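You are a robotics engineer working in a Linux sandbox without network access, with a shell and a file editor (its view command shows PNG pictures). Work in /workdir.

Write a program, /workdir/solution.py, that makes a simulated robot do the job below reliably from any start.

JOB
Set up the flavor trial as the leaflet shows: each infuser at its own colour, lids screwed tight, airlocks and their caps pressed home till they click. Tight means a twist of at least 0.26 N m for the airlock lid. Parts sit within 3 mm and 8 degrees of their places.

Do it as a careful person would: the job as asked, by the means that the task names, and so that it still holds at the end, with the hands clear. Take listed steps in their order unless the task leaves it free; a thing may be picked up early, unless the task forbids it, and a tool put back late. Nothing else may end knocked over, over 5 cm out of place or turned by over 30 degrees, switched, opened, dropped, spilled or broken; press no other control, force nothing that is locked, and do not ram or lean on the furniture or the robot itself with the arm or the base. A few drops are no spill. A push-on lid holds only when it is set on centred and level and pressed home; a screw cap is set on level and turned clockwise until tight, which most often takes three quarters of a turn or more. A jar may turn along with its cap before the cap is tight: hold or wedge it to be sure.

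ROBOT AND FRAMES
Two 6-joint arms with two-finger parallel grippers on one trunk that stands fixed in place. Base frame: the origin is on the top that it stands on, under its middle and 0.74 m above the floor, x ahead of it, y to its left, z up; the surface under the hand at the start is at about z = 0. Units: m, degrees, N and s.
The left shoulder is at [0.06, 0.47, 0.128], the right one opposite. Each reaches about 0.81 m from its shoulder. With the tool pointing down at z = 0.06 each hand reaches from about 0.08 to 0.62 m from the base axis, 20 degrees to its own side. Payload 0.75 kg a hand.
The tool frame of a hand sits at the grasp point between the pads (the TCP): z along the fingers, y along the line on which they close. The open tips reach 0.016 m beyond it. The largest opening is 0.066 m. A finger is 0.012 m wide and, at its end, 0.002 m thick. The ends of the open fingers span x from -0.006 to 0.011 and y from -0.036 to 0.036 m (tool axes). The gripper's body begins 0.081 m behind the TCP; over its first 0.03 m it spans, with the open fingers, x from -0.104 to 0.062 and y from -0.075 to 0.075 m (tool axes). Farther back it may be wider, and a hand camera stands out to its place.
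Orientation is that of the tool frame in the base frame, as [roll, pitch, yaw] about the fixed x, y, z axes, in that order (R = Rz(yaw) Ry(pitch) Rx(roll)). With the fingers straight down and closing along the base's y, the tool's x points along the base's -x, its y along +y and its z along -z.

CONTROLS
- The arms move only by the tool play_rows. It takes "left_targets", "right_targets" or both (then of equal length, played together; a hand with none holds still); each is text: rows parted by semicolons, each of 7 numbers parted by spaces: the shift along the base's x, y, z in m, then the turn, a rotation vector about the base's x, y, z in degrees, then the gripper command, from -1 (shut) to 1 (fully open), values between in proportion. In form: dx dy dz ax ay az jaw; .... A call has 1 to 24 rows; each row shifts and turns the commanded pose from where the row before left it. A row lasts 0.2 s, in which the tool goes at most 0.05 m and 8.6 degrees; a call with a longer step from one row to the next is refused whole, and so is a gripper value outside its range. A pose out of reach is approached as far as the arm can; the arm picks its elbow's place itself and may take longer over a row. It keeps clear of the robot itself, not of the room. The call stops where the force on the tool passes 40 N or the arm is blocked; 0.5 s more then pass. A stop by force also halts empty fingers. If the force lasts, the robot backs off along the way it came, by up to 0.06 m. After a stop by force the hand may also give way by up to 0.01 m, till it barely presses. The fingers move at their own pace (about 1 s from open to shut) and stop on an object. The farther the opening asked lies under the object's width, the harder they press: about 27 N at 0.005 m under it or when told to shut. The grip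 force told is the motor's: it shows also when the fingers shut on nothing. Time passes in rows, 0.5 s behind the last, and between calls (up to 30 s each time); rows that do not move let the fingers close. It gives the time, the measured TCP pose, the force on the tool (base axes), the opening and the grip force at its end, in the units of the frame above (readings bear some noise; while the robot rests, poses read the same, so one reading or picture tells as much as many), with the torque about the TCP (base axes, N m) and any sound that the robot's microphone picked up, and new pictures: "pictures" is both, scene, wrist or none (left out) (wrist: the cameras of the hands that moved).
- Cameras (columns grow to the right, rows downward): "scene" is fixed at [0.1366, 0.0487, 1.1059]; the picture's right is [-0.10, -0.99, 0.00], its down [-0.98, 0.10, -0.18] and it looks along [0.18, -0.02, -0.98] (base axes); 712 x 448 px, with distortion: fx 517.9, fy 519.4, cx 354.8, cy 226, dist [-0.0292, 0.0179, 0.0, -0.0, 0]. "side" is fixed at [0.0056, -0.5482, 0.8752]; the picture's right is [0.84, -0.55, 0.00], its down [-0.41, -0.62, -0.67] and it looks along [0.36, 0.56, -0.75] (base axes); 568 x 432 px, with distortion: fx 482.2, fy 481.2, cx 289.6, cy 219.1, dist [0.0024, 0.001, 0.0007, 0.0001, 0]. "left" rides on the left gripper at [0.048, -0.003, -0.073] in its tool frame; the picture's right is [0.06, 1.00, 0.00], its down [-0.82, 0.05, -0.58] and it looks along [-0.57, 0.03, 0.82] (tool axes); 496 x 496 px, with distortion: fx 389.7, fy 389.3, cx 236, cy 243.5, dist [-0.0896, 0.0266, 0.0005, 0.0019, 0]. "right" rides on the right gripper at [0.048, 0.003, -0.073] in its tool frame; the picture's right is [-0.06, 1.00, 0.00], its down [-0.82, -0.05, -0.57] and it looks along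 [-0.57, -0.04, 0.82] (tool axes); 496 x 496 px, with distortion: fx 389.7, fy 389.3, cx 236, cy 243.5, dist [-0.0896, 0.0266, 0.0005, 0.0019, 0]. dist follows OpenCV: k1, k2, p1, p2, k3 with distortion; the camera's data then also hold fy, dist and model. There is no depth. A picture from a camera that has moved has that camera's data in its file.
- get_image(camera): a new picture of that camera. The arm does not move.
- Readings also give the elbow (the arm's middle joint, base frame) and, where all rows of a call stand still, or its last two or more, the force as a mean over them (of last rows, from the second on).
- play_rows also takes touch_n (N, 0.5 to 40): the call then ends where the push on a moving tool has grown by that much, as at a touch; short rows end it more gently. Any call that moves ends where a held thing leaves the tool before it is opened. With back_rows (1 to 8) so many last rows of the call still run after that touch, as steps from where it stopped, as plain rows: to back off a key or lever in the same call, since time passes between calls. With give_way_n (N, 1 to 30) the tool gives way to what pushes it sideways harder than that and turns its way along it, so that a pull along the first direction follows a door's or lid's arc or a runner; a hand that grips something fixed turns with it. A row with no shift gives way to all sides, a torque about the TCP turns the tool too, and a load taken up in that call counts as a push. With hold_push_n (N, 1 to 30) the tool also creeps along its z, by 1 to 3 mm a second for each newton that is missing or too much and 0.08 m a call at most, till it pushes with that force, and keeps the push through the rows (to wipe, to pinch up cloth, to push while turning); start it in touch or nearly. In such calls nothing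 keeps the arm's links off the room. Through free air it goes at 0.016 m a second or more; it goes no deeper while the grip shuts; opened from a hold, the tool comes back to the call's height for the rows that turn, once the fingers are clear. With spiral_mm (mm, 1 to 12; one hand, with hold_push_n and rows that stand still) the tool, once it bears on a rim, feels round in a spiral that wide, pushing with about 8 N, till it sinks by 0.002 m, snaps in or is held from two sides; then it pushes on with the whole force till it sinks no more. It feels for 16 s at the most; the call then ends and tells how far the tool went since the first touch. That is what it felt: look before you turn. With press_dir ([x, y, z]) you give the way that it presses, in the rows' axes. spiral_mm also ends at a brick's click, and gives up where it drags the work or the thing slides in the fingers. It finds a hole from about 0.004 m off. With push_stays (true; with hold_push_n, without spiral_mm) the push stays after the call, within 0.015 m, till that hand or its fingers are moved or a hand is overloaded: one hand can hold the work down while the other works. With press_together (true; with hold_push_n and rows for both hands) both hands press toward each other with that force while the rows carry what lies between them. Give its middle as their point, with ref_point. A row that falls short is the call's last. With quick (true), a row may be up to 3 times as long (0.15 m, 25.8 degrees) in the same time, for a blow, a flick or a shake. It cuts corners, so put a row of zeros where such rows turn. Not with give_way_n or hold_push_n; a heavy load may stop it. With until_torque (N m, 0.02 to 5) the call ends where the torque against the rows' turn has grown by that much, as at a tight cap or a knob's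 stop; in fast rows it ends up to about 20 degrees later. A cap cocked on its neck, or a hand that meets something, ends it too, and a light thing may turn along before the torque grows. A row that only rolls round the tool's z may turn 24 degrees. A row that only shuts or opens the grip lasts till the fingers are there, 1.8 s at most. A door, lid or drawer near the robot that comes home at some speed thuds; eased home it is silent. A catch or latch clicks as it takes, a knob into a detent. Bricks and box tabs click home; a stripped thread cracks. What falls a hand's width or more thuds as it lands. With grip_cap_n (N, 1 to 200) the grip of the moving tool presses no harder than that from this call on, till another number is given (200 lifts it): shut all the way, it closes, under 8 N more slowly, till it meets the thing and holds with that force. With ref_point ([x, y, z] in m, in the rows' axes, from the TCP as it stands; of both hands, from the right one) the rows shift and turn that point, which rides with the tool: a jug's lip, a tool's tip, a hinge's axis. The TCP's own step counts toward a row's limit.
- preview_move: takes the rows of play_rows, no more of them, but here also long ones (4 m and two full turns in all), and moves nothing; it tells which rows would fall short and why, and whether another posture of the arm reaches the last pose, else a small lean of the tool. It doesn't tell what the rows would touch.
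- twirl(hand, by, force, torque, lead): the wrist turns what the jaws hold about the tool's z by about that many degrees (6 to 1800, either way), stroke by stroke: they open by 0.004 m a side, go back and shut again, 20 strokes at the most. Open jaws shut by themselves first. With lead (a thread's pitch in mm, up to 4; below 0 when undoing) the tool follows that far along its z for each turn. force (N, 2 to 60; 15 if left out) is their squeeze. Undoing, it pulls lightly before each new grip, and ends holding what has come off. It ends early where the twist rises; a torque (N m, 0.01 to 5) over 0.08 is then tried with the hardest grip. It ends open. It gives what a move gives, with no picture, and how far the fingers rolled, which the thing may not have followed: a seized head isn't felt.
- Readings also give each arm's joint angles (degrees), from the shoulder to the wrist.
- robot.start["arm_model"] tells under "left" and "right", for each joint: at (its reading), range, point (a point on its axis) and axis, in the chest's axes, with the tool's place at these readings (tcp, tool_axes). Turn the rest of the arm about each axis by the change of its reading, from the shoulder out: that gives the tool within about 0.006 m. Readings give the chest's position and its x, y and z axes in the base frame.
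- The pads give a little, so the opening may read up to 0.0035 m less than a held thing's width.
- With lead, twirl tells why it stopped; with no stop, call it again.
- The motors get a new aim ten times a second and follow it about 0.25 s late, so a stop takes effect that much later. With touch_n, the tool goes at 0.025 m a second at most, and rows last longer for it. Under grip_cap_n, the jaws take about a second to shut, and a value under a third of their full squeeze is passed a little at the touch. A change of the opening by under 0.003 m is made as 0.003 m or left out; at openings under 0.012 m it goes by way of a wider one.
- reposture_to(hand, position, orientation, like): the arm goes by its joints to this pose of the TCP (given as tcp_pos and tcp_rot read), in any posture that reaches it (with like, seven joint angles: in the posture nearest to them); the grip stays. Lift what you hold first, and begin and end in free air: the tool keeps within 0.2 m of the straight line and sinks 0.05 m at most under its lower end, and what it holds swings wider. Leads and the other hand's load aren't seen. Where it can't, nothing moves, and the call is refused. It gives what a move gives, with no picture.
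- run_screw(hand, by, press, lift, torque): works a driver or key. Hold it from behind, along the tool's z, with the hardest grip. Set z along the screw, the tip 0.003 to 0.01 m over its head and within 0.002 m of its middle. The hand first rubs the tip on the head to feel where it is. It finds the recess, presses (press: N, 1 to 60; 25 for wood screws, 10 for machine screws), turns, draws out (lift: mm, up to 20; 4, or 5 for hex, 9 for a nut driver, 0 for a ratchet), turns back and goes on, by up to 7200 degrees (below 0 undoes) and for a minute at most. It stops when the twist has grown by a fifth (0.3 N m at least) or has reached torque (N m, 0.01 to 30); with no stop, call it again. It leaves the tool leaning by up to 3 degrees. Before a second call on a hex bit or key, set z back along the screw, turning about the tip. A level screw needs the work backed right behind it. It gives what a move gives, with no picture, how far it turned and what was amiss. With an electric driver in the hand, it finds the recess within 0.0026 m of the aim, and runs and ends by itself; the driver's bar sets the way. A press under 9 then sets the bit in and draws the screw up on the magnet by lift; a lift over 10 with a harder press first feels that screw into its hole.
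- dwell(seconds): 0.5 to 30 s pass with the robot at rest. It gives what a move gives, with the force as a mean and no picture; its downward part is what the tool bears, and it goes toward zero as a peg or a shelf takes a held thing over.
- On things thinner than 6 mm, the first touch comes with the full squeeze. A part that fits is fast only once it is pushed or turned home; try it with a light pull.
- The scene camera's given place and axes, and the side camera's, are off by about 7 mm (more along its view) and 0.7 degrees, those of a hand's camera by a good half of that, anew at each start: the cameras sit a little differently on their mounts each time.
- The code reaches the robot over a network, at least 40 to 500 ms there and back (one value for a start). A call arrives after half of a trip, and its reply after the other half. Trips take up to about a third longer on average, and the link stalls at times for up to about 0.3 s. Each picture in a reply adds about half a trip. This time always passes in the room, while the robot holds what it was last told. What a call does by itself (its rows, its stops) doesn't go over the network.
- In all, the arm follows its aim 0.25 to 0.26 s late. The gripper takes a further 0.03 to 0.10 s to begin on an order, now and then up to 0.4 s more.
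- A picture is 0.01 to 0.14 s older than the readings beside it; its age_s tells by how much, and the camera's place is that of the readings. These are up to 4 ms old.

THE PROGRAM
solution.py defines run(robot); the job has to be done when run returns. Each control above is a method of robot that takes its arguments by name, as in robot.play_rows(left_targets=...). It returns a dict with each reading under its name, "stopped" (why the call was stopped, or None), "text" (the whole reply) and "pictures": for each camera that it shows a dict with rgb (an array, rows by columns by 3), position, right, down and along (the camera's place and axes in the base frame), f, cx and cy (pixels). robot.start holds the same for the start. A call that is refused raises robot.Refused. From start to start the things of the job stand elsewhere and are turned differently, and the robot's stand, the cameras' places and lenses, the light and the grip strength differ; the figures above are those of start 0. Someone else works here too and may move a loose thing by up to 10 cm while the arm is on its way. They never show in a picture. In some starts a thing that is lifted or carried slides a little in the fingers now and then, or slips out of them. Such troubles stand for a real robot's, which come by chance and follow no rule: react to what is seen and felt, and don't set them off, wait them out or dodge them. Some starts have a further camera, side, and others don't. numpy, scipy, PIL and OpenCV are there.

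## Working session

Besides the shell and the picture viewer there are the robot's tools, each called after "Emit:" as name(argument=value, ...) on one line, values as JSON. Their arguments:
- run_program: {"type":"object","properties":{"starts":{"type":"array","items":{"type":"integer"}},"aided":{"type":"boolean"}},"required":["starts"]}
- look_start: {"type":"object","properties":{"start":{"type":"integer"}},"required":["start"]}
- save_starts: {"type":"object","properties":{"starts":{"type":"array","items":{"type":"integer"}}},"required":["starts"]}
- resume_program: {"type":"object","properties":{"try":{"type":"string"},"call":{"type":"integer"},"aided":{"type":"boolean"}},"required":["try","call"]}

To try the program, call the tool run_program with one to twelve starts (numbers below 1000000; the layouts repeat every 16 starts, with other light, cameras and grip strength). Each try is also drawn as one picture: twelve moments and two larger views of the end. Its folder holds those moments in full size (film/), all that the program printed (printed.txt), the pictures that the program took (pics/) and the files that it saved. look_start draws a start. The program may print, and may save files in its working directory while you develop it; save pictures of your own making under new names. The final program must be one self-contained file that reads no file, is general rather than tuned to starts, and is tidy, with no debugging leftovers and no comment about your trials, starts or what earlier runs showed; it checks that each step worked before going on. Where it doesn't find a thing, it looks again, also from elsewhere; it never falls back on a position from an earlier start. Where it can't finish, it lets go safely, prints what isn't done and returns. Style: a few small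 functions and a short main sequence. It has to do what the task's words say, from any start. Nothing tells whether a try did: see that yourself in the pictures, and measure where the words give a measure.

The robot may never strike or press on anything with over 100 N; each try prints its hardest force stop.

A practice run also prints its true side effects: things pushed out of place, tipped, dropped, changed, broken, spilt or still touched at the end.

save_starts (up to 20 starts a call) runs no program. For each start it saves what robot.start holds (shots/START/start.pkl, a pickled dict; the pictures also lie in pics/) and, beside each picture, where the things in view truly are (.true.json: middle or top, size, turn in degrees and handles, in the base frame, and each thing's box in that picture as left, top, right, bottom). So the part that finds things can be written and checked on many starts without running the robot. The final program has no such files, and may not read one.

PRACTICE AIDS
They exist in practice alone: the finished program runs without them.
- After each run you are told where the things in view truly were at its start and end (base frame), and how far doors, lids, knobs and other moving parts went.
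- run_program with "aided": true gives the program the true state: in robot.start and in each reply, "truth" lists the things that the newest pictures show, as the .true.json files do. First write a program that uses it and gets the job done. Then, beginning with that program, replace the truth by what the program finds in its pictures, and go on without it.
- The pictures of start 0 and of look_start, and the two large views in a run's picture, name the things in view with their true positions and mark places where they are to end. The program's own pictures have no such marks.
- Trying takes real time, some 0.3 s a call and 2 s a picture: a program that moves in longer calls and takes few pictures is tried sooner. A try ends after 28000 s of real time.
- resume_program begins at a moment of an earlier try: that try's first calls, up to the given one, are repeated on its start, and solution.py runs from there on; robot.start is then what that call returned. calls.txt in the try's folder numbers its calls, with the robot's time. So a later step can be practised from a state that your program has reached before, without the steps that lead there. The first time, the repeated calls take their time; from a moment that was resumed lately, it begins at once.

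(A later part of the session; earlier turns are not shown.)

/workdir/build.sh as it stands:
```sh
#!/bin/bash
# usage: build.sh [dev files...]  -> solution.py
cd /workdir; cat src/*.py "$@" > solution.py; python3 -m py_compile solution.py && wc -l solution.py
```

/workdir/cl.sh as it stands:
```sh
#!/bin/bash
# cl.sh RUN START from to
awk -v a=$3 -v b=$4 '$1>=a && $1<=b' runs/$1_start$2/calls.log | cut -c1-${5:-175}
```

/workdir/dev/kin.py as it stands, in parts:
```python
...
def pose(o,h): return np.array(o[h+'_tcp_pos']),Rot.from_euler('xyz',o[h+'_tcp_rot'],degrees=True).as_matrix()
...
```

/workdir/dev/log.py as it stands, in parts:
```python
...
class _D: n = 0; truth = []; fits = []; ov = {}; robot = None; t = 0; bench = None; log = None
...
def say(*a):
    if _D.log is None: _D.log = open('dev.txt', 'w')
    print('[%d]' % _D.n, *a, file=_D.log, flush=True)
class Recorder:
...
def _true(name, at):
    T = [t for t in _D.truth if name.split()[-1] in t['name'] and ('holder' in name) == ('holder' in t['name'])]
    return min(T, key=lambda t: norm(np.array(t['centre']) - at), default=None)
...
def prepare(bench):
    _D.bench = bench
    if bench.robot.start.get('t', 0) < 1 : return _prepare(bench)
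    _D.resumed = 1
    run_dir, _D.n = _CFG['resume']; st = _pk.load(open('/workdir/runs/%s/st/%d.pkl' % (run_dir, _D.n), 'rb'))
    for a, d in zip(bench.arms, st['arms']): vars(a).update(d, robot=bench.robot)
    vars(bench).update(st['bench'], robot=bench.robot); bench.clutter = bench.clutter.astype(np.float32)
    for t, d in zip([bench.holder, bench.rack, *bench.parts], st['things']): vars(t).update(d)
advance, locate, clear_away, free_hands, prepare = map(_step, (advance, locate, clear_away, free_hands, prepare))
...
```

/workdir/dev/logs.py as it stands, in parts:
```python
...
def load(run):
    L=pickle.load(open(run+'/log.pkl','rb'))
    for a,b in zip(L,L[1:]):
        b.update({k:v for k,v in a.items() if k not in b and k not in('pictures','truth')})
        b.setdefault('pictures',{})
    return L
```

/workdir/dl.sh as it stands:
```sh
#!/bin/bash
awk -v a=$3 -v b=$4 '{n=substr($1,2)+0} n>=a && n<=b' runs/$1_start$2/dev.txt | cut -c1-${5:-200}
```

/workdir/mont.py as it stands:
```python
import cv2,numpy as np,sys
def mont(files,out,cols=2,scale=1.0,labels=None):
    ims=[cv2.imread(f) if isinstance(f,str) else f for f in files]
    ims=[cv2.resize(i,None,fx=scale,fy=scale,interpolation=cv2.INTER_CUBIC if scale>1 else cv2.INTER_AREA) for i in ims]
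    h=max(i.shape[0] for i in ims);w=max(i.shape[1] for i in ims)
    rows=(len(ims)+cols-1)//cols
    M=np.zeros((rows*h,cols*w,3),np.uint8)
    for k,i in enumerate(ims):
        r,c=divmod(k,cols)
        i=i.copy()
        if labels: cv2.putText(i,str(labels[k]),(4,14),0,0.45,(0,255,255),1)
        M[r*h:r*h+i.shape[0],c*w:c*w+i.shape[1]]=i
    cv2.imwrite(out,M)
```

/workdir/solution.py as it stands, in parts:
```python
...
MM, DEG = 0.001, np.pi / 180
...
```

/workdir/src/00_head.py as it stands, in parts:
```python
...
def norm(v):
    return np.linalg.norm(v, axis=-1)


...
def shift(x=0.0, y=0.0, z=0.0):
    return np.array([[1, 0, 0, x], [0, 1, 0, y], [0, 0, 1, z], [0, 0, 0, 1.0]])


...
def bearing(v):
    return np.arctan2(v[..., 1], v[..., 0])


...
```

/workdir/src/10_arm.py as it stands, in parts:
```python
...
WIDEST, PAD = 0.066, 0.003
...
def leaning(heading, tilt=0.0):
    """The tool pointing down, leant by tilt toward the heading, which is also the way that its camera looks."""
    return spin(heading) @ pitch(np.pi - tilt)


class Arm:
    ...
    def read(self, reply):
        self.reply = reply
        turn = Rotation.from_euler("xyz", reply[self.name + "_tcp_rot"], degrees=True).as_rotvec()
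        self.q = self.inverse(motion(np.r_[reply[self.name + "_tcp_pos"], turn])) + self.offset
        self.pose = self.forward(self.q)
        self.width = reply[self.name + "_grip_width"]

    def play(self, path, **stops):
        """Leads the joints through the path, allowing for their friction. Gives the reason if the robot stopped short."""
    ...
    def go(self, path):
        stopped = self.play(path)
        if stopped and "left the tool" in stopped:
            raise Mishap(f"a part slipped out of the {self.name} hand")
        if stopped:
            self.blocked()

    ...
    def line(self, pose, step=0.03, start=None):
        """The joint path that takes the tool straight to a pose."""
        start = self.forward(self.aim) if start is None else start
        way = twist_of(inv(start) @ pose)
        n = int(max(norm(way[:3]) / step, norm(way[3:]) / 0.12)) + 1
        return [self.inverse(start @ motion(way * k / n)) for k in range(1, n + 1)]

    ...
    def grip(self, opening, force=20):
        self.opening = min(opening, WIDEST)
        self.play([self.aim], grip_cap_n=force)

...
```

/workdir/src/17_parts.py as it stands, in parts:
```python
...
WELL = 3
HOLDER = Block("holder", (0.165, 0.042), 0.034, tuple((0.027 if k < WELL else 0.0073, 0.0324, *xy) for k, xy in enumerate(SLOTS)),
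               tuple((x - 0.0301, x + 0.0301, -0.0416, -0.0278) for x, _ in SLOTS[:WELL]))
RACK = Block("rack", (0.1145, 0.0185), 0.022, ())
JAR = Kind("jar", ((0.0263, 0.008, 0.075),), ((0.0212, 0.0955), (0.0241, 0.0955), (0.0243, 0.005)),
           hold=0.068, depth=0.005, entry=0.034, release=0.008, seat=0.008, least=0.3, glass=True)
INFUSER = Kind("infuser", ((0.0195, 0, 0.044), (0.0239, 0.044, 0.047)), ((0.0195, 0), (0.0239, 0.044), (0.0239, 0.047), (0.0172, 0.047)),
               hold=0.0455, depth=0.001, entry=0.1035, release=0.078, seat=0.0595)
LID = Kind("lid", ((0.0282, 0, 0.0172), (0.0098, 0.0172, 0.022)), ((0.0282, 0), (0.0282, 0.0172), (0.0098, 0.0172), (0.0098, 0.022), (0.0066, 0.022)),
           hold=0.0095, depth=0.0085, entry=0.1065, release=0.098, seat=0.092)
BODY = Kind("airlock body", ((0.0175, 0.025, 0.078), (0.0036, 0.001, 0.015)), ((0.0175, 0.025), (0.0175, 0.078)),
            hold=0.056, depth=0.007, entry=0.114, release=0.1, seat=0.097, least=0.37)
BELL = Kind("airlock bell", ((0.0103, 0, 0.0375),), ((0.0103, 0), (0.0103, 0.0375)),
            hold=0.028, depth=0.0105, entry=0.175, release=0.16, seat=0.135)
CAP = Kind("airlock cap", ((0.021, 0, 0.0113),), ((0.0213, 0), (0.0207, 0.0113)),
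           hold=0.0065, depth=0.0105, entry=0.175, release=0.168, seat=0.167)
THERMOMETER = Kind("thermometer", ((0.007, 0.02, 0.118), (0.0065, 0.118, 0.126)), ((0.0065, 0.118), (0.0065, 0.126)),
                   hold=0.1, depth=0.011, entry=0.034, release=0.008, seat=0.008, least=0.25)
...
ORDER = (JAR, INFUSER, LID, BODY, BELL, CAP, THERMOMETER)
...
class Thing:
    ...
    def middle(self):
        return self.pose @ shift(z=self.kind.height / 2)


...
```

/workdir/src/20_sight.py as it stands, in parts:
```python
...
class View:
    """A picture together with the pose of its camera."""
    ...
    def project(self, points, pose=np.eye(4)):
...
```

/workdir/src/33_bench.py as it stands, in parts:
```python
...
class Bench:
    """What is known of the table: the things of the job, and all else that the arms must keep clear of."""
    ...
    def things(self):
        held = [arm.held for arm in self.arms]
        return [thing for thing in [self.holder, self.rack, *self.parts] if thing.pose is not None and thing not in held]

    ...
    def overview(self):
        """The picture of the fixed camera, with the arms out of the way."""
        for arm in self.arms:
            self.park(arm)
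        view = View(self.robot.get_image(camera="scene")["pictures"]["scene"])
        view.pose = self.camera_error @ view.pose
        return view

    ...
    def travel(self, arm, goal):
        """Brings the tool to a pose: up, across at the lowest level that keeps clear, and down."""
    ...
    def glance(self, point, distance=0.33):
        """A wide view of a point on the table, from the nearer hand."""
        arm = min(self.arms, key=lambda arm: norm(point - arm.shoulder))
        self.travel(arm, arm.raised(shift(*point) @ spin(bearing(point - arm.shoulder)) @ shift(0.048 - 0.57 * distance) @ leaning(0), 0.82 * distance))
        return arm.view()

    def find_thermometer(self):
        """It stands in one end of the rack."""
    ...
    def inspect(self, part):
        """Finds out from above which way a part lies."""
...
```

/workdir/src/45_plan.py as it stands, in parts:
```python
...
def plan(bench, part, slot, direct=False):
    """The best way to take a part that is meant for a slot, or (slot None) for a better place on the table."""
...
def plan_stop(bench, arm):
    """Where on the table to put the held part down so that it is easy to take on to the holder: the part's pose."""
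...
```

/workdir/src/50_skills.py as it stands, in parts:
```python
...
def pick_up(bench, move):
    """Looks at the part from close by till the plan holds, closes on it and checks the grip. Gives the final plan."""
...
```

View /workdir/v/a.png

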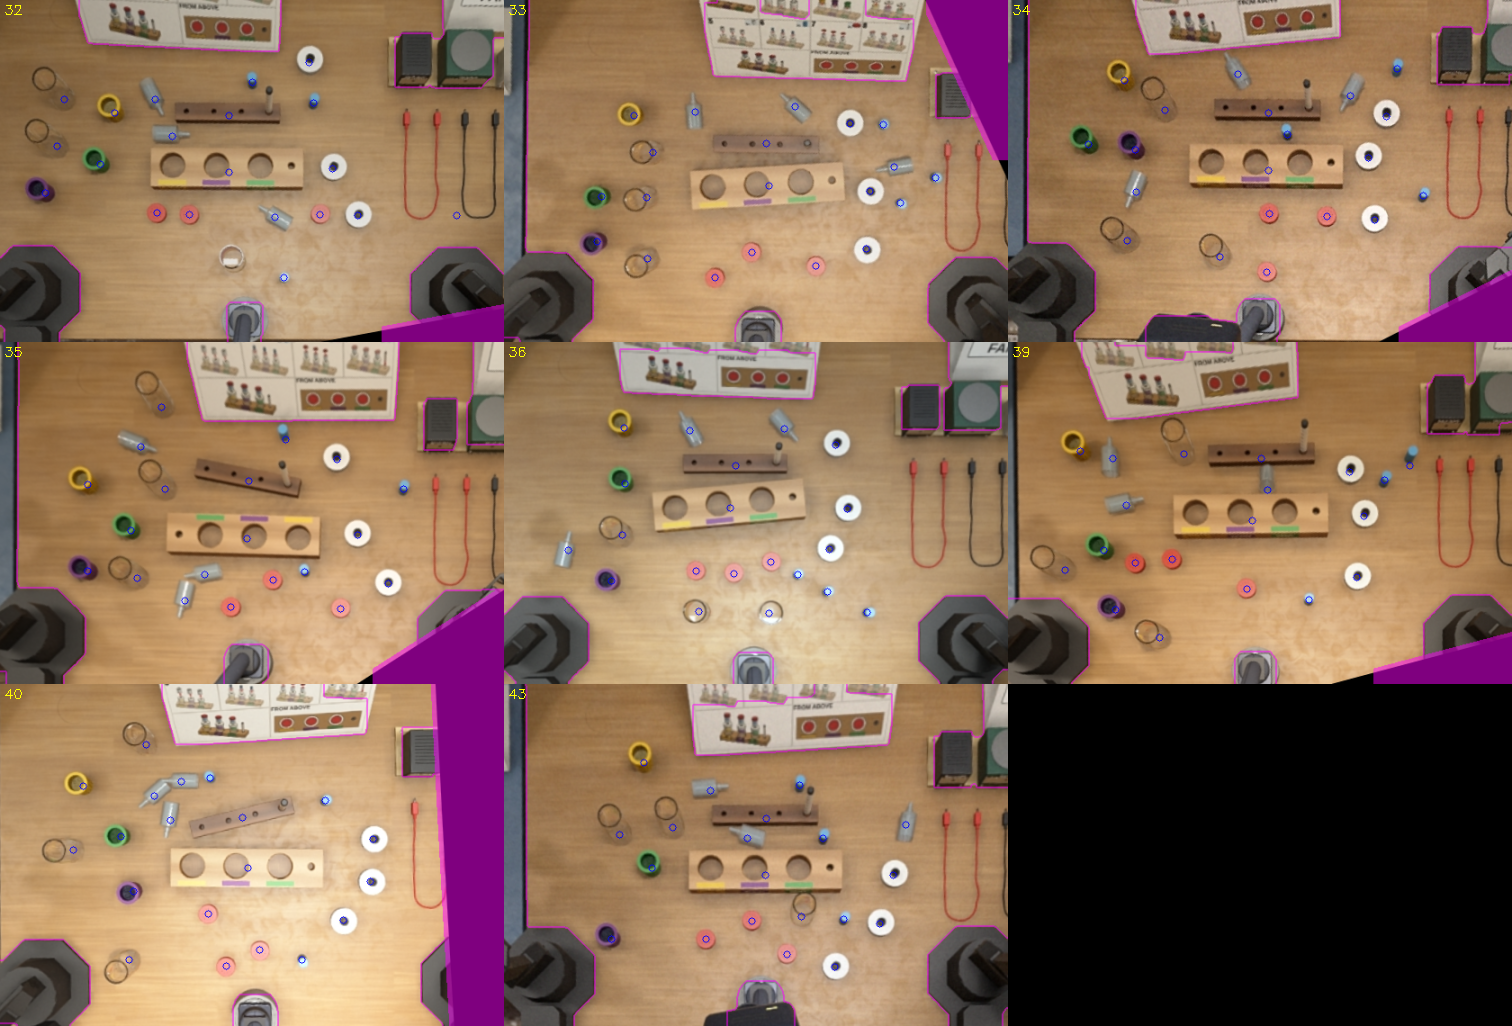

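```bash
cd /workdir && cat > dev/x4.py <<'EOF'

def run(robot):
    robot = Recorder(robot); bench = Bench(robot); prepare(bench); bench.find_thermometer()
    s = int(_os.getcwd().split('start')[-1]); rng = np.random.default_rng(s); out = []
    for part in bench.parts:
        if part.kind is BODY: bench.inspect(part)
    def keep(v): return dict(v.picture, rgb=cv2.imencode('.png', v.rgb)[1], cam=v.pose, open=cv2.imencode('.png', v.open)[1])
    first = keep(bench.overview()); used = []
    try:
      for k, kind in enumerate([JAR, INFUSER, BELL, CAP, LID, THERMOMETER, JAR, INFUSER, BELL, LID]):
        def listed(p): t = _true(kind.name, p.middle()[:3, 3]); return t is not None and norm(np.array(t['centre']) - p.middle()[:3, 3]) < .02
        bench.overview()
        c = [p for p in bench.parts if p.kind is kind and p not in used and p.pose is not None and listed(p)]
        if not c: continue
        try:
            move = min((plan(bench, p, WELL if kind is THERMOMETER else None) for p in c), key=lambda m: m.cost); part = move.part; used.append(part)
            at = part.middle()[:3, 3]; T0 = [t for t in _D.truth if kind.name.split()[-1] in t['name'] and 'holder' not in t['name']]; t0 = _true(kind.name, at)
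            arm = pick_up(bench, move).arm
            h = rng.uniform(.03, .13); flip = s % 2 and kind is not THERMOMETER
            if flip or kind is THERMOMETER:
                spot_ = plan_stop(bench, arm); p = spot_[:3, 3]; hd = bearing(p - arm.shoulder)
                tl = 85 * DEG if flip else 0
                goal = shift(p[0], p[1], .1 if flip else .13) @ leaning(hd, tl)
                bench.travel(arm, shift(z=.08) @ goal); arm.go(arm.line(goal)); h = goal[2, 3]
            else: arm.go(arm.line(shift(z=h) @ arm.pose))
            here = arm.pose[:3, 3]; arm.held = None; arm.grip(WIDEST); arm.play([arm.aim] * 8)
            ov = bench.overview(); T1 = [t for t in _D.truth if kind.name.split()[-1] in t['name'] and 'holder' not in t['name']]
            new = [t for t in T1 if all(norm(np.array(t['centre']) - u['centre']) > .004 for u in T0 if u is not t0)]
            t = min(new, key=lambda t: norm(np.array(t['centre']) - here), default=None)
            say('DROP', kind.name, 'flip' if flip else 'up', 'h %.0f' % (h * 1000), 'lost' if t is None else 'went %.0f tilt %s z %.0f' % (1000 * norm((np.array(t['centre']) - here)[:2]), t['tilt'], t['centre'][2] * 1000))
            if t is None: part.pose = None; continue
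            part.pose = None; known = [(x.kind.name, x.look, x.pose) for x in bench.things()]
            part.pose = shift(*t['centre'][:2])
            g = bench.glance(np.array([*t['centre'][:2], .01]) + [*rng.uniform(-.006, .006, 2), 0], .22)
            out.append(dict(kind=kind.name, look=part.look, truth=_true(kind.name, np.array(t['centre'])), t_ov=t, first=first, ov=keep(ov), close=keep(g), known=known, here=here))
            _pk.dump(out, open('drops.pkl', 'wb'))
        except (Mishap, robot.Refused) as m:
            say('!!!', m)
            for a in bench.arms: a.held = None; a.grip(WIDEST)
    except Exception: say(_tb.format_exc())
    _pk.dump(_D.fits, open('fits.pkl', 'wb'))
EOF
./build.sh dev/log.py dev/x4.py; echo '{"mishaps":10}' > dev/cfg.json
```

```text
1485 solution.py
```

Emit:
run_program(starts=[32,33,35,36,38,45], aided=true)

```text
start 32: the program ran to its end; ended at 583 s after 305 calls; force stops 0; side effects: none; picture: runs/039_start32/film.png
truly, at the start (base frame, m): jar holder middle [0.33, 0.04, 0.017], turned -90.0 degrees; trial jar middle [0.13, 0.026, 0.048], turned -160.0 degrees; ginger infuser middle [0.456, 0.291, 0.024], turned 6.0 degrees; airlock bell middle [0.479, -0.149, 0.019], turned 88.0 degrees; trial jar middle [0.384, 0.421, 0.048], turned -169.0 degrees; berry infuser middle [0.279, 0.444, 0.024], turned 23.0 degrees; airlock bell middle [0.524, -0.013, 0.019], turned 76.0 degrees; trial jar middle [0.489, 0.406, 0.048], turned -41.0 degrees; mint infuser middle [0.343, 0.323, 0.024], turned -74.0 degrees; airlock bell middle [0.092, -0.085, 0.019], turned 157.0 degrees; stick thermometer middle [0.455, -0.05, 0.067], turned -90.0 degrees; airlock lid middle [0.232, -0.248, 0.011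], turned 132.0 degrees; airlock body middle [0.407, 0.162, 0.018], turned -157.0 degrees; airlock cap middle [0.235, 0.197, 0.006], turned 169.0 degrees; airlock lid middle [0.337, -0.193, 0.011], turned -29.0 degrees; airlock body middle [0.484, 0.2, 0.018], turned 142.0 degrees
truly, at the end (base frame, m):

start 33: the program ran to its end; ended at 217 s after 108 calls; force stops 0; side effects: none; picture: runs/039_start33/film.png
truly, at the start (base frame, m): jar holder middle [0.315, -0.015, 0.017], turned -86.0 degrees; trial jar middle [0.149, 0.249, 0.048], turned -17.0 degrees; ginger infuser middle [0.465, 0.281, 0.024], turned -133.0 degrees; airlock bell middle [0.337, -0.379, 0.019], turned -133.0 degrees; trial jar middle [0.285, 0.253, 0.048], turned 98.0 degrees; berry infuser middle [0.188, 0.359, 0.024], turned -174.0 degrees; airlock bell middle [0.279, -0.304, 0.019], turned -22.0 degrees; trial jar middle [0.384, 0.24, 0.048], turned -78.0 degrees; mint infuser middle [0.286, 0.352, 0.024], turned -90.0 degrees; airlock bell middle [0.45, -0.264, 0.019], turned -107.0 degrees; stick thermometer middle [0.405, -0.1, 0.067], turned -90.0 degrees; airlock lid middle [0.178, -0.232, 0.011], turned 15.0 degrees; airlock body middle [0.476, 0.148, 0.018], turned -61.0 degrees; airlock cap middle [0.112, 0.1, 0.006], turned 139.0 degrees; airlock lid middle [0.305, -0.238, 0.011], turned -90.0 degrees; airlock body middle [0.488, -0.069, 0.018], turned -17.0 degrees
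truly, at the end (base frame, m): jar holder middle [0.315, -0.015, 0.017], turned -86.0 degrees; trial jar middle [0.129, 0.294, 0.048], turned -45.0 degrees; ginger infuser middle [0.465, 0.281, 0.024], turned -133.0 degrees; airlock bell middle [0.337, -0.379, 0.019], turned -133.0 degrees; trial jar middle [0.285, 0.253, 0.048], turned 98.0 degrees; berry infuser middle [0.188, 0.359, 0.024], turned -174.0 degrees; airlock bell middle [0.279, -0.304, 0.019], turned -22.0 degrees; trial jar middle [0.161, 0.168, 0.027], turned -175.0 degrees; mint infuser middle [0.286, 0.352, 0.024], turned -90.0 degrees; airlock bell middle [0.45, -0.264, 0.019], turned -107.0 degrees; stick thermometer middle [0.405, -0.1, 0.067], turned -90.0 degrees; airlock lid middle [0.178, -0.232, 0.011], turned 15.0 degrees; airlock body middle [0.476, 0.148, 0.018], turned -61.0 degrees; airlock cap middle [0.112, 0.1, 0.006], turned 139.0 degrees; airlock lid middle [0.305, -0.238, 0.011], turned -90.0 degrees; airlock body middle [0.488, -0.069, 0.018], turned -17.0 degrees

start 35: the program ran to its end; ended at 522 s after 253 calls; force stops 0; side effects: none; picture: runs/039_start35/film.png
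truly, at the start (base frame, m): jar holder middle [0.277, 0.012, 0.017], turned 89.0 degrees; trial jar middle [0.188, 0.253, 0.048], turned -95.0 degrees; ginger infuser middle [0.391, 0.359, 0.024], turned -97.0 degrees; airlock bell middle [0.202, -0.12, 0.019], turned -112.0 degrees; trial jar middle [0.567, 0.199, 0.048], turned 136.0 degrees; berry infuser middle [0.202, 0.359, 0.024], turned 80.0 degrees; airlock bell middle [0.384, -0.335, 0.019], turned -156.0 degrees; trial jar middle [0.387, 0.192, 0.048], turned 56.0 degrees; mint infuser middle [0.293, 0.265, 0.024], turned -116.0 degrees; airlock bell middle [0.503, -0.072, 0.019], turned -129.0 degrees; stick thermometer middle [0.388, -0.083, 0.067], turned -101.0 degrees; airlock lid middle [0.178, -0.302, 0.011], turned 70.0 degrees; airlock body middle [0.477, 0.243, 0.018], turned -176.0 degrees; airlock cap middle [0.124, 0.043, 0.006], turned -60.0 degrees; airlock lid middle [0.285, -0.235, 0.011], turned -41.0 degrees; airlock body middle [0.137, 0.146, 0.018], turned 102.0 degrees
truly, at the end (base frame, m): jar holder middle [0.277, 0.012, 0.017], turned 89.0 degrees; trial jar middle [0.258, 0.541, 0.026], turned 114.0 degrees; ginger infuser middle [0.318, 0.424, 0.024], turned -95.0 degrees; airlock bell middle [0.202, -0.12, 0.019], turned -112.0 degrees; trial jar middle [0.567, 0.199, 0.048], turned 136.0 degrees; berry infuser middle [0.174, 0.346, 0.024], turned 55.0 degrees; airlock bell middle [0.132, -0.015, 0.01], turned -7.0 degrees; trial jar middle [0.355, 0.241, 0.027], turned 57.0 degrees; mint infuser middle [0.283, 0.273, 0.024], turned -118.0 degrees; airlock bell middle [0.503, -0.072, 0.019], turned -129.0 degrees; stick thermometer middle [0.077, 0.113, 0.007],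 turned -159.0 degrees; airlock lid middle [0.176, -0.302, 0.011], turned 69.0 degrees; airlock body middle [0.477, 0.243, 0.018], turned -176.0 degrees; airlock cap middle [0.113, -0.128, 0.006], turned -114.0 degrees; airlock lid middle [0.225, -0.328, 0.011], turned 27.0 degrees; airlock body middle [0.141, 0.205, 0.018], turned -89.0 degrees

start 36: the program ran to its end; ended at 675 s after 305 calls; force stops 0; side effects: none; picture: runs/039_start36/film.png
truly, at the start (base frame, m): jar holder middle [0.361, 0.053, 0.017], turned -85.0 degrees; trial jar middle [0.124, -0.035, 0.048], turned 73.0 degrees; ginger infuser middle [0.538, 0.287, 0.024], turned 89.0 degrees; airlock bell middle [0.209, -0.098, 0.019], turned -151.0 degrees; trial jar middle [0.299, 0.294, 0.048], turned 162.0 degrees; berry infuser middle [0.196, 0.317, 0.024], turned -60.0 degrees; airlock bell middle [0.125, -0.253, 0.019], turned -154.0 degrees; trial jar middle [0.127, 0.122, 0.048], turned 58.0 degrees; mint infuser middle [0.414, 0.287, 0.024], turned 7.0 degrees; airlock bell middle [0.172, -0.164, 0.019], turned 46.0 degrees; stick thermometer middle [0.455, -0.05, 0.067], turned -90.0 degrees; airlock lid middle [0.267, -0.17, 0.011], turned -94.0 degrees; airlock body middle [0.267, 0.414, 0.018], turned -79.0 degrees; airlock cap middle [0.219, 0.128, 0.006], turned 114.0 degrees; airlock lid middle [0.356, -0.209, 0.011], turned -103.0 degrees; airlock body middle [0.534, -0.072, 0.018], turned 155.0 degrees
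truly, at the end (base frame, m): jar holder middle [0.36, 0.053, 0.017], turned -85.0 degrees; trial jar middle [0.099, -0.112, 0.027], turned 163.0 degrees; ginger infuser middle [0.508, 0.33, 0.024], turned 104.0 degrees; airlock bell middle [0.208, -0.099, 0.019], turned -157.0 degrees; trial jar middle [0.295, 0.295, 0.048], turned 161.0 degrees; berry infuser middle [0.196, 0.317, 0.024], turned -60.0 degrees; airlock bell middle [0.12, -0.253, 0.019], turned -155.0 degrees; trial jar middle [0.127, 0.122, 0.048], turned 58.0 degrees; mint infuser middle [0.413, 0.289, 0.024], turned 4.0 degrees; airlock bell middle [0.172, -0.164, 0.019], turned 46.0 degrees; stick thermometer middle [0.026, 0.075, 0.007], turned 23.0 degrees; airlock lid middle [0.224, -0.223, 0.011], turned -93.0 degrees; airlock body middle [0.267, 0.414, 0.018], turned -79.0 degrees; airlock cap middle [0.214, 0.125, 0.006], turned 113.0 degrees; airlock lid middle [0.412, -0.178, 0.011], turned -102.0 degrees; airlock body middle [0.534, -0.072, 0.018], turned 155.0 degrees

start 38: the program ran to its end; ended at 679 s after 307 calls; force stops 0; side effects: none; picture: runs/039_start38/film.png
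truly, at the start (base frame, m): jar holder middle [0.37, 0.013, 0.017], turned -90.0 degrees; trial jar middle [0.127, 0.222, 0.048], turned 154.0 degrees; ginger infuser middle [0.495, 0.329, 0.024], turned 55.0 degrees; airlock bell middle [0.28, -0.12, 0.019], turned -124.0 degrees; trial jar middle [0.264, 0.468, 0.048], turned 89.0 degrees; berry infuser middle [0.234, 0.286, 0.024], turned -51.0 degrees; airlock bell middle [0.452, -0.275, 0.019], turned -162.0 degrees; trial jar middle [0.502, 0.214, 0.048], turned -93.0 degrees; mint infuser middle [0.392, 0.299, 0.024], turned -39.0 degrees; airlock bell middle [0.4, -0.247, 0.019], turned 143.0 degrees; stick thermometer middle [0.473, -0.073, 0.067], turned -97.0 degrees; airlock lid middle [0.171, -0.154, 0.011], turned -153.0 degrees; airlock body middle [0.315, 0.238, 0.018], turned -6.0 degrees; airlock cap middle [0.258, 0.155, 0.006], turned -83.0 degrees; airlock lid middle [0.276, -0.238, 0.011], turned -179.0 degrees; airlock body middle [0.49, -0.206, 0.018], turned -63.0 degrees
truly, at the end (base frame, m): jar holder middle [0.37, 0.013, 0.017], turned -90.0 degrees; trial jar middle [0.124, 0.222, 0.048], turned 156.0 degrees; ginger infuser middle [0.445, 0.412, 0.024], turned 54.0 degrees; airlock bell middle [0.28, -0.12, 0.019], turned -124.0 degrees; trial jar middle [0.264, 0.468, 0.048], turned 89.0 degrees; berry infuser middle [0.282, 0.221, 0.021], turned -123.0 degrees; airlock bell middle [0.447, -0.274, 0.019], turned -151.0 degrees; trial jar middle [0.414, 0.241, 0.026], turned -107.0 degrees; mint infuser middle [0.392, 0.299, 0.024], turned -39.0 degrees; airlock bell middle [0.396, -0.249, 0.01], turned 140.0 degrees; stick thermometer middle [0.473, -0.073, 0.067], turned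 -97.0 degrees; airlock lid middle [0.169, -0.154, 0.011], turned -148.0 degrees; airlock body middle [0.342, 0.228, 0.018], turned -9.0 degrees; airlock cap middle [0.255, 0.158, 0.006], turned -88.0 degrees; airlock lid middle [0.227, -0.232, 0.011], turned -21.0 degrees; airlock body middle [0.49, -0.206, 0.018], turned -63.0 degrees

start 45: the program ran to its end; ended at 228 s after 107 calls; force stops 0; side effects: none; picture: runs/039_start45/film.png
truly, at the start (base frame, m): jar holder middle [0.356, 0.0, 0.017], turned -89.0 degrees; trial jar middle [0.182, 0.176, 0.048], turned -23.0 degrees; ginger infuser middle [0.584, 0.287, 0.024], turned 57.0 degrees; airlock bell middle [0.23, -0.206, 0.019], turned -86.0 degrees; trial jar middle [0.243, -0.087, 0.048], turned 104.0 degrees; berry infuser middle [0.26, 0.296, 0.024], turned 88.0 degrees; airlock bell middle [0.452, -0.348, 0.019], turned -50.0 degrees; trial jar middle [0.521, 0.183, 0.048], turned 6.0 degrees; mint infuser middle [0.351, 0.237, 0.024], turned 171.0 degrees; airlock bell middle [0.341, -0.341, 0.019], turned 31.0 degrees; stick thermometer middle [0.455, -0.1, 0.067], turned -90.0 degrees; airlock lid middle [0.093, -0.22, 0.011], turned 82.0 degrees; airlock body middle [0.507, -0.16, 0.018], turned 125.0 degrees; airlock cap middle [0.254, 0.054, 0.006], turned -72.0 degrees; airlock lid middle [0.348, -0.266, 0.011], turned -165.0 degrees; airlock body middle [0.527, 0.063, 0.018], turned -131.0 degrees
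truly, at the end (base frame, m): jar holder middle [0.356, 0.0, 0.017], turned -89.0 degrees; trial jar middle [0.165, 0.321, 0.027], turned -175.0 degrees; ginger infuser middle [0.584, 0.287, 0.024], turned 57.0 degrees; airlock bell middle [0.23, -0.206, 0.019], turned -86.0 degrees; trial jar middle [0.243, -0.087, 0.048], turned 104.0 degrees; berry infuser middle [0.26, 0.296, 0.024], turned 88.0 degrees; airlock bell middle [0.452, -0.348, 0.019], turned -50.0 degrees; trial jar middle [0.521, 0.183, 0.048], turned 6.0 degrees; mint infuser middle [0.351, 0.237, 0.024], turned 171.0 degrees; airlock bell middle [0.341, -0.341, 0.019], turned 31.0 degrees; stick thermometer middle [0.455, -0.1, 0.067], turned -90.0 degrees; airlock lid middle [0.093, -0.22, 0.011], turned 82.0 degrees; airlock body middle [0.507, -0.16, 0.018], turned 125.0 degrees; airlock cap middle [0.254, 0.054, 0.006], turned -72.0 degrees; airlock lid middle [0.348, -0.266, 0.011], turned -165.0 degrees; airlock body middle [0.527, 0.063, 0.018], turned -131.0 degrees
```

```bash
cd /workdir; for s in 32 33 35 36 38 45; do echo "--- $s"; grep "DROP\|!!!\|HEARD\|Error\|STOPPED" runs/039_start$s/dev.txt | cut -c1-130; done; tail -12 runs/039_start33/dev.txt | cut -c1-150
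```

```text
--- 32
[91] DROP jar up h 46 went 3 tilt 0 z 48
[112] DROP infuser up h 62 went 65 tilt 0 z 24
[128]    HEARD ['heard: thud']
[133] DROP airlock bell up h 127 went 35 tilt 89 z 10
[157] DROP airlock cap up h 76 went 1 tilt 0 z 6
[182] DROP lid up h 90 went 59 tilt 137 z 24
[209] DROP thermometer up h 130 went 339 tilt 0 z 67
[233] DROP jar up h 34 went 6 tilt 0 z 48
[250]    HEARD ['heard: thud']
[254] DROP infuser up h 120 went 5 tilt 0 z 24
[272]    HEARD ['heard: thud']
[277] DROP airlock bell up h 111 went 7 tilt 0 z 19
[301] DROP lid up h 37 went 5 tilt 0 z 11
--- 33
[96]    HEARD ['heard: thud']
[100] !!! it found no way there; nothing moved
--- 35
[88]    HEARD ['heard: thud']
[94] DROP jar flip h 100 went 33 tilt 90 z 27
[104] !!! the infuser is not where it was
[127]    HEARD ['heard: thud']
[132] DROP airlock bell flip h 100 went 87 tilt 89 z 10
[157]    HEARD ['heard: thud']
[162] DROP airlock cap flip h 100 went 48 tilt 180 z 6
[185]    HEARD ['heard: thud']
[190] DROP lid flip h 100 went 132 tilt 0 z 11
[220] DROP thermometer up h 130 went 67 tilt 90 z 7
[242]    HEARD ['heard: thud']
[247] !!! it found no way there; nothing moved
--- 36
[95] DROP jar up h 48 went 4 tilt 0 z 48
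[117] DROP infuser up h 70 went 46 tilt 0 z 24
[136]    HEARD ['heard: thud']
[141] DROP airlock bell up h 84 went 4 tilt 0 z 19
[167] DROP airlock cap up h 44 went 4 tilt 0 z 6
[183] !!! the right hand has met something
[211] DROP thermometer up h 130 went 81 tilt 90 z 7
[236] DROP jar up h 58 went 75 tilt 90 z 27
[253] !!! the infuser is not between the fingers as it should be
[277] DROP airlock bell up h 57 went 7 tilt 0 z 19
[301] DROP lid up h 93 went 71 tilt 0 z 11
--- 38
[94] DROP jar up h 79 went 89 tilt 90 z 27
[114] DROP infuser up h 93 went 92 tilt 0 z 24
[133]    HEARD ['heard: thud']
[137] DROP airlock bell up h 114 went 2 tilt 0 z 19
[162] DROP airlock cap up h 78 went 3 tilt 0 z 6
[183]    HEARD ['heard: thud']
[188] DROP lid up h 104 went 47 tilt 180 z 11
[203] !!! the right hand has met something
[229] DROP jar up h 82 went 3 tilt 0 z 48
[255] DROP infuser up h 52 went 86 tilt 86 z 21
[275]    HEARD ['heard: thud']
[280] DROP airlock bell up h 92 went 2 tilt 89 z 10
[303] DROP lid up h 43 went 1 tilt 0 z 11
--- 45
[95]    HEARD ['heard: thud']
[99] !!! it found no way there; nothing moved
              ~~~~~~~~~~~~~~~~~~~~~~~^^^^^^^^^^^^^^^^^^^^^^^^^^^^^^^^^^^^^^^^^^^^^^^^^^^^^^^^^^^^^^^^^^^^^^^^^^^^^^^^^^
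                                      like=self.reply[self.name + "_joint angles"]))
                                      ^^^^^^^^^^^^^^^^^^^^^^^^^^^^^^^^^^^^^^^^^^^^^
  File "solution.py", line 1325, in g
    o = f(**kw); _D.n += 1; _D.t = o.get('t', _D.t)
           ~~~~~~~~~~~~^^
Refused: it found no way there; nothing moved
```

```bash
cd /workdir && ./cl.sh 039 33 90 110 120; ./cl.sh 039 45 92 102 120; echo; ./dl.sh 039 36 175 183;  ./cl.sh 039 36 177 184; ./dl.sh 039 36 243 253; ./dl.sh 039 38 190 203; ./cl.sh 039 38 198 204
```

```text
90 l travel<run [436.  303.9 377.8] F [ 7.8 -6.5  6.1] w 52.5 jar[453, 310, 369]/47/-136 inf[465, 281, 24]/0/-133
91 l travel<run [401.8 263.5 513.9] F [ 5.6 -4.7  2.8] w 52.5 jar[418, 246, 533]/106/89
92 l travel<run [216.4 162.8 399.5] F [ 2.3 -7.   2.5] w 52.5 jar[217, 130, 398]/96/-155
93 l travel<run [189.1 168.3 346.7] F [ 1.5 -6.4  3.3] w 52.5 jar[191, 137, 340]/86/-160
94 l travel<run [168.9 197.6 310.2] F [-0.2 -5.7  3. ] w 52.5 jar[171, 167, 304]/86/-162
95 l run<<module> [166.7 200.3 292.9] F [ 0.2 -5.8  3. ] w 52.5 jar[167, 169, 287]/86/-162
96 l grip<run [172.8 186.9 285.6] F [-9.1 -2.   3. ] w 66.0 jar[161, 168, 27]/90/-175
97 l run<<module> [172.8 186.9 285.5] F [-9.3 -1.8  1.6] w 66.0 jar[161, 168, 27]/90/-175
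98 l park<overview [186.4 136.9 385.5] F [-2.2  5.  -5.4] w 66.0 jar[161, 168, 27]/90/-175
99 l park<overview [191.2 144.9 391.9] F [ 1.1 -5.9  4. ] w 66.0 jar[161, 168, 27]/90/-175
100 l park<overview [191.2 144.9 391.4] F [ 1.6 -5.   4. ] w 66.0 jar[161, 168, 27]/90/-175
101 l grip<run [191.3 144.9 391.2] F [ 1.5 -5.5  3.9] w 66.0 jar[161, 168, 27]/90/-175
102 r grip<run [ 249.7 -651.8  331.8] F [ 0.3 -0.4  0.3] w 66.0
103 l park<overview [191.7 139.1 395.9] F [1.8 0.5 5.1] w 66.0 jar[161, 168, 27]/90/-175
104 l park<overview [193.4 134.  394. ] F [-9.  -0.9  1.5] w 66.0 jar[161, 168, 27]/90/-175
105 l park<overview [200.6 154.1 394.2] F [ 2.6 -5.2  3.5] w 66.0 jar[161, 168, 27]/90/-175
106 l park<overview [200.8 154.3 394. ] F [ 3.3 -4.3  4. ] w 66.0 jar[161, 168, 27]/90/-175
92 l travel<run [224.7 159.4 305.9] F [ 4.2 -6.1 -0.3] w 50.7 jar[235, 136, 303]/89/-151
93 l travel<run [219.5 164.6 295.7] F [ 3.8 -4.9 -1.1] w 50.7 jar[230, 142, 292]/88/-151
94 l run<<module> [208.8 183.7 256.8] F [ 1.5 -7.   1.4] w 50.7 jar[219, 161, 254]/88/-150
95 l grip<run [209.  184.  258.3] F [ 3.9 -2.4  1.5] w 66.0
96 l run<<module> [208.9 184.1 258. ] F [ 3.2 -2.8  0.5] w 66.0
97 l park<overview [224.9 164.1 324.6] F [-3.4  3.6 -4.4] w 66.0
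98 l park<overview [228.6 172.2 329.8] F [ 0.7 -5.3  3. ] w 66.0
99 l park<overview [228.6 172.5 329.6] F [ 1.3 -4.4  2.4] w 66.0
100 l grip<run [228.6 172.6 329.5] F [ 0.4 -5.4  2.2] w 66.0
101 r grip<run [ 239.4 -645.8  334.1] F [1.  0.3 0.6] w 66.0
102 l park<overview [227.8 156.1 332.1] F [ 0.2 -0.6  4.7] w 66.0

[175] pick_up lid right slot None tilt 0 head -50 open 66 cost 7.5 turn None at [ 358. -206.   11.]
[178]   fit examine lid 0.72/1.00 moved [ 1.9 -1.8  1.6] tilt 0.1 | err [3.9 1.2 1.6] tilt 0
[183] !!! the right hand has met something
177 r travel<pick_up [ 357.6 -214.8   75.2] F [2.2 0.  3. ] w 65.9 lid[356, -209, 11]/0/-103
179 r reach_in<pick_up [ 358.7 -215.2   45.5] F [1.3 1.3 2.9] w 65.9
180 r settle<reach_in [ 360.5 -218.3   43.7] F [3.5 2.  1.7] w 65.9
181 r settle<reach_in [ 358.3 -214.6   44.8] F [-0.4 -2.5  2.2] w 65.9
182 r settle<reach_in [ 359.8 -216.1   43.7] F [-1.  -1.5  2. ] w 65.9
183 r reach_in<pick_up [ 362.5 -213.4   32.1] F [-2.1 -3.  20.6] w 65.1
184 l grip<run [249.4 654.1 335.4] F [2.4 1.4 1.4] w 65.9
[244] pick_up infuser left slot None tilt 0 head 40 open 64 cost 7.5 turn None at [414.  290.   23.5]
[247]   fit examine infuser 0.71/1.00 moved [-1.9  1.6  1.3] tilt 0.3 | err [-1.9  4.6  0.8] tilt 0
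[251] reach_in -> [ 0.   1.4 -0.6] F [ 1.5 -0.1  3.2] Mz -0.12 w 65.9 g 0
[252]   fit examine infuser 0.70/1.00 moved [0.2 0.2 0.3] tilt 0.5 | err [-1.8  4.8  1.1] tilt 0
[253] !!! the infuser is not between the fingers as it should be
[196] pick_up thermometer right slot 3 tilt -12 head -160 open 30 cost 2.2 turn 10 at [471.6 -72.6  66.7]
[200]   fit examine thermometer 0.76/1.00 moved [-1.1  0.5  4.9] tilt 0.2 | err [-2.5  0.9  4.6] tilt 0
[200]   fit refine rack 0.64/0.50 moved [-0.7 -1.2  0.1] tilt 0.0
[200]   fit refine lid 0.77/0.88 moved [-0.5  0.5  1.2] tilt 0.1
[203] !!! the right hand has met something
198 r travel<pick_up [457.6 -70.2 179.7] F [-12.  -12.5  -5.4] w 30.8 the[473, -73, 67]/0/-97
199 r travel<pick_up [461.1 -77.9 164.2] F [13.  13.6  4.7] w 30.8 the[473, -73, 67]/0/-97
201 r reach_in<pick_up [460.2 -73.  153.1] F [13.2 14.   2.1] w 30.8 the[473, -73, 67]/0/-97
202 r settle<reach_in [461.1 -72.8 155.4] F [11.4 13.8  3.1] w 30.8 the[473, -73, 67]/0/-97
203 r reach_in<pick_up [466.  -68.7 125.8] F [-0.5  1.4  3.4] w 30.8 the[473, -73, 67]/0/-97
204 l grip<run [244.6 656.4 336.3] F [ 0.6  0.6 -0.4] w 66.1
```

```bash
cd /workdir && grep -h "pick_up ->" runs/039_start*/dev.txt | awk '{k=$4; if(k=="airlock")k=$5; for(i=1;i<=NF;i++) if($i=="w"){w=$(i+1); g=$(i+3)}; s[k]=s[k]" "w"/"g} END{for(k in s) print k, s[k]}'; ./cl.sh 039 36 251 254; ./dl.sh 039 35 95 104
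```

```text
jar  52.4/18 51.8/18 52.5/19 50.7/18 50.9/19 52.1/19 52.4/20 51.0/19 51.0/19 50.7/18
bell  20.0/17 19.8/17 19.4/18 19.7/17 19.5/19 19.3/18 19.9/17
cap  41.2/18 41.0/18 41.2/18 41.2/18
thermometer  12.8/18 12.6/19 12.7/19
lid  55.6/18 54.8/18 54.6/19 54.6/19 54.6/18 54.6/18
infuser  43.2/18 42.4/18 44.7/19 44.8/19 44.2/19
251 l reach_in<pick_up [416.  288.   48.5] F [ 1.5 -0.1  3.2] w 65.9 inf[414, 287, 24]/0/7
253 l grip<pick_up [414.3 287.9  45.5] F [-1.9  0.5  1. ] w 42.1 inf[413, 289, 24]/0/4
254 l grip<run [413.3 287.5  45.5] F [-2.6  0.9  1.1] w 65.9 inf[413, 289, 24]/0/4
[101] pick_up infuser left slot None tilt 0 head 50 open 64 cost 7.6 turn None at [396.  362.   23.5]
[104]   fit examine infuser 0.08/1.00 moved [-3.3 18.1 -0. ] tilt 0.0 | err [ 45.7 -18.9  -0.5] tilt 0
[104] !!! the infuser is not where it was
```

```bash
cd /workdir && cat >> dev/lib.py <<'EOF'
def load_drops(run='039'):
    D=[]
    for f in sorted(glob.glob(f'/workdir/runs/{run}_start*/drops.pkl')):
        for d in pickle.load(open(f,'rb')): d['s']=int(f.split('start')[1].split('/')[0]); D.append(d)
    return D
def kept(p):
    v=View(dict(p,rgb=cv2.imdecode(p['rgb'],1)),p['cam']); v.open=cv2.imdecode(p['open'],0); return v
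KINDS={k.name:k for k in (HOLDER,RACK,*ORDER)}
sys.path.insert(0,'/workdir')
from mont import mont
def crop(im,c,r): c=np.array(c).astype(int)+400; return cv2.copyMakeBorder(im,400,400,400,400,0)[c[1]-r:c[1]+r,c[0]-r:c[0]+r].copy()
EOF
cat > dev/t34.py <<'EOF'
exec(open('/workdir/dev/lib.py').read())
ims=[];L=[]
for i,d in enumerate(load_drops()):
    t=d['truth']
    if t['tilt']<10: continue
    c=np.array([t['centre']]); v=kept(d['close']); o=kept(d['ov'])
    r=110 if d['kind'] in('jar','thermometer') else 55
    ims.append(np.hstack([cv2.resize(crop(v.rgb[...,::-1],v.project(c)[0],r),(240,240),interpolation=cv2.INTER_CUBIC)[::-1,::-1],cv2.resize(crop(o.rgb[...,::-1],o.project(c)[0],40),(240,240),interpolation=cv2.INTER_CUBIC)])); L.append('%d %d %s %s'%(i,d['s'],d['kind'],t['tilt']))
mont(ims,'v/a.png',cols=3,scale=1,labels=L)
EOF
python3 dev/t34.py
```

```text
(no output)
```

View /workdir/v/a.png

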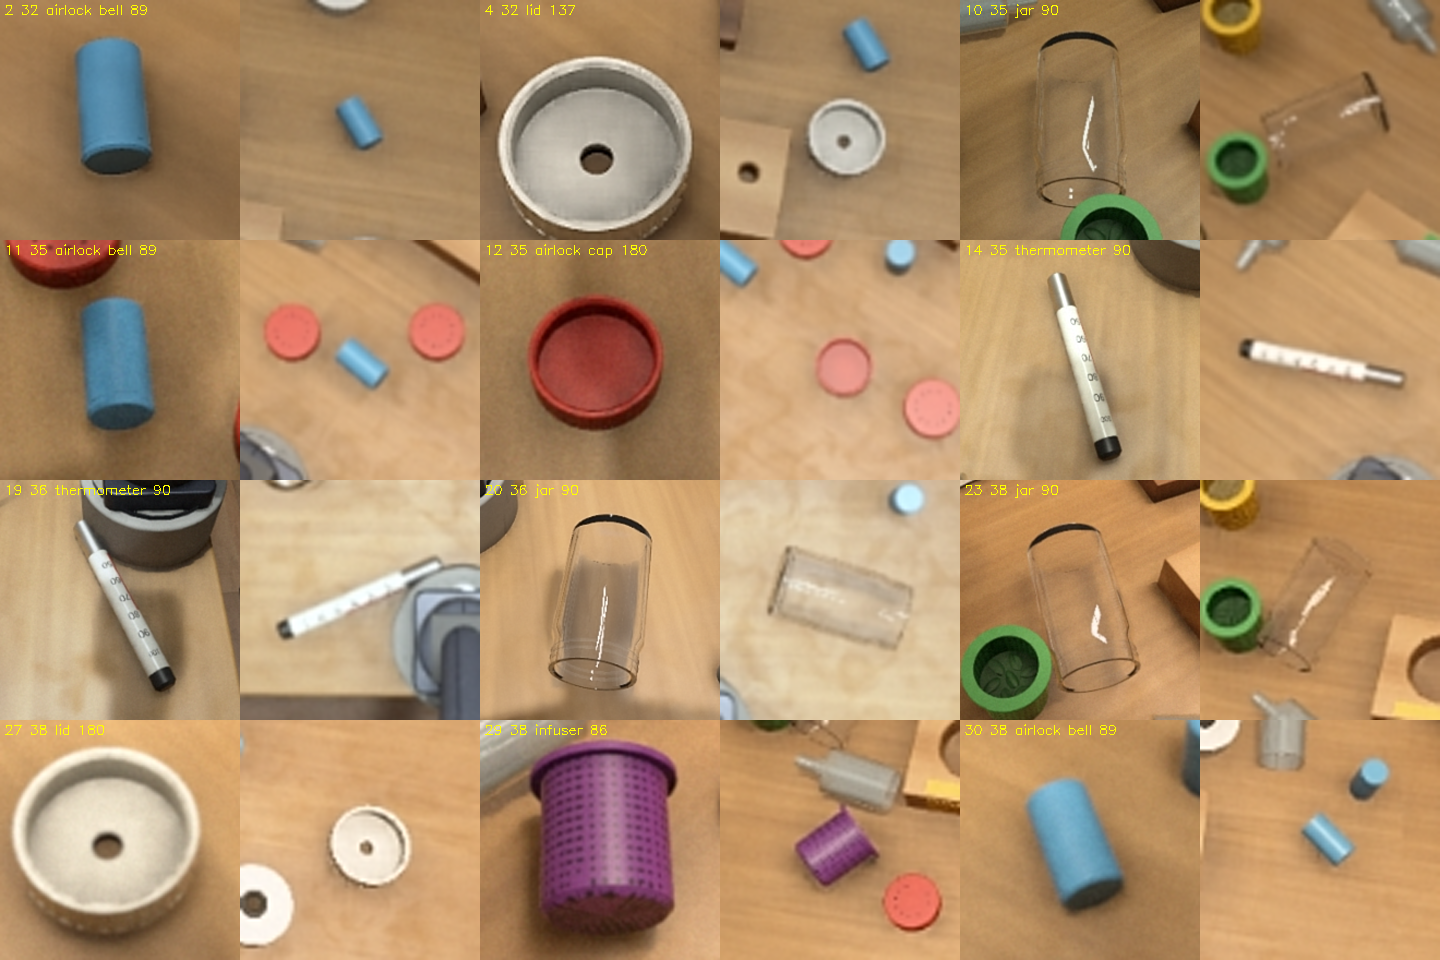

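```bash
cd /workdir && ./cl.sh 039 32 105 110 130; ./cl.sh 039 36 111 114 130; ./cl.sh 039 38 108 111 130;  ./cl.sh 039 38 249 252 130; ./cl.sh 039 32 176 180 130; ./cl.sh 039 36 295 298 130; ./cl.sh 039 38 182 185 130; ./cl.sh 039 36 230 233 130
```

```text
105 l grip<pick_up [455.4 289.3  45.1] F [1.2 0.  4. ] w 43.2 inf[456, 291, 24]/0/7
106 l run<<module> [454.4 287.4 102.4] F [ 0.2  0.4 -5.6] w 43.2 inf[455, 289, 81]/0/7
107 l grip<run [454.1 287.7 103.9] F [-1.3  0.2 -5. ] w 66.0
108 l run<<module> [454.4 287.5 104.7] F [-0.5  0.9 -4.8] w 66.0
109 l park<overview [265.9 648.2 332.5] F [6.1 4.2 7. ] w 66.0
110 l park<overview [246.6 655.2 332. ] F [5.7 4.1 6.1] w 66.0
111 l grip<pick_up [539.7 286.4  47. ] F [-1.4  0.7  3.6] w 44.7 inf[539, 287, 24]/0/89
112 l run<<module> [539.  286.4 114.8] F [ 0.   0.6 -5.1] w 44.7 inf[538, 287, 91]/0/89
113 l grip<run [539.  286.1 118.3] F [-3.   1.9 -4. ] w 65.7
114 l run<<module> [539.3 285.5 119.5] F [-1.5  1.3 -4.6] w 65.7
108 l grip<pick_up [496.  328.7  47.3] F [-2.7  1.1  2.7] w 44.8 inf[494, 329, 24]/0/55
109 l run<<module> [494.3 327.9 136.9] F [ 0.4  0.1 -4.6] w 44.8 inf[493, 328, 113]/0/55
110 l grip<run [494.8 328.7 138.5] F [ 0.2  0.7 -4.6] w 65.8
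111 l run<<module> [495.2 328.2 139.2] F [ 0.3 -0.3 -3.3] w 65.8
249 l run<<module> [235.2 286.3  98.1] F [ 0.1 -0.8 -5.8] w 44.2 inf[232, 286, 76]/0/-52
250 l grip<run [235.2 286.3  99.3] F [ 0.2 -1.1 -5.2] w 66.1
251 l run<<module> [235.4 286.   99.8] F [ 0.3 -0.1 -4.8] w 66.1
252 l park<overview [303.5 565.  324. ] F [-4.4 -3.2 -6.4] w 66.1
176 r run<<module> [ 335.7 -201.   105.7] F [-0.7 -0.9 -4.9] w 55.6 lid[335, -196, 99]/0/-29
177 r grip<run [ 335.3 -200.8  106.5] F [ 1.   1.4 -4.5] w 65.6
178 r run<<module> [ 335.5 -200.5  107.1] F [ 0.9  1.8 -4.1] w 65.6
179 r park<overview [ 327.4 -575.2  328.3] F [ 8.  -1.9  6. ] w 65.6
180 r park<overview [ 240.1 -646.5  331.9] F [ 4.3 -3.3  6.3] w 65.6
295 r run<<module> [ 269.3 -175.6  111.7] F [-0.2 -0.8 -5.5] w 54.6 lid[267, -169, 103]/0/-94
296 r grip<run [ 270.  -176.1  113.5] F [ 0.4 -0.2 -4.6] w 65.7
297 r run<<module> [ 270.1 -175.6  114. ] F [ 0.3 -0.3 -3.4] w 65.7
298 r park<overview [ 339.1 -535.8  327.2] F [ 8.8 -0.3  5.6] w 65.7
182 r run<<module> [ 279.  -238.7  121.3] F [-0.8  0.7 -4.9] w 54.3 lid[276, -239, 115]/0/-179
183 r grip<run [ 279.  -239.1  122.3] F [ 0.5 -0.1 -4.8] w 66.1
184 r run<<module> [ 279.3 -238.8  122.8] F [ 0.3  0.3 -4.2] w 66.1
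185 r park<overview [ 308.9 -590.6  326.4] F [ 5.2 -0.8  3.6] w 66.1
230 r run<<module> [129.1 -48.8 127.9] F [ 0.7  0.7 -6. ] w 52.4 jar[122, -39, 102]/1/73
231 r grip<run [129.3 -48.6 130.8] F [ 0.4  0.5 -3.8] w 65.9
232 r run<<module> [129.2 -48.1 131.7] F [ 1.4  1.3 -3.7] w 65.9
233 r park<overview [ 387.4 -413.   331.9] F [8.7 1.2 6.6] w 65.9
```

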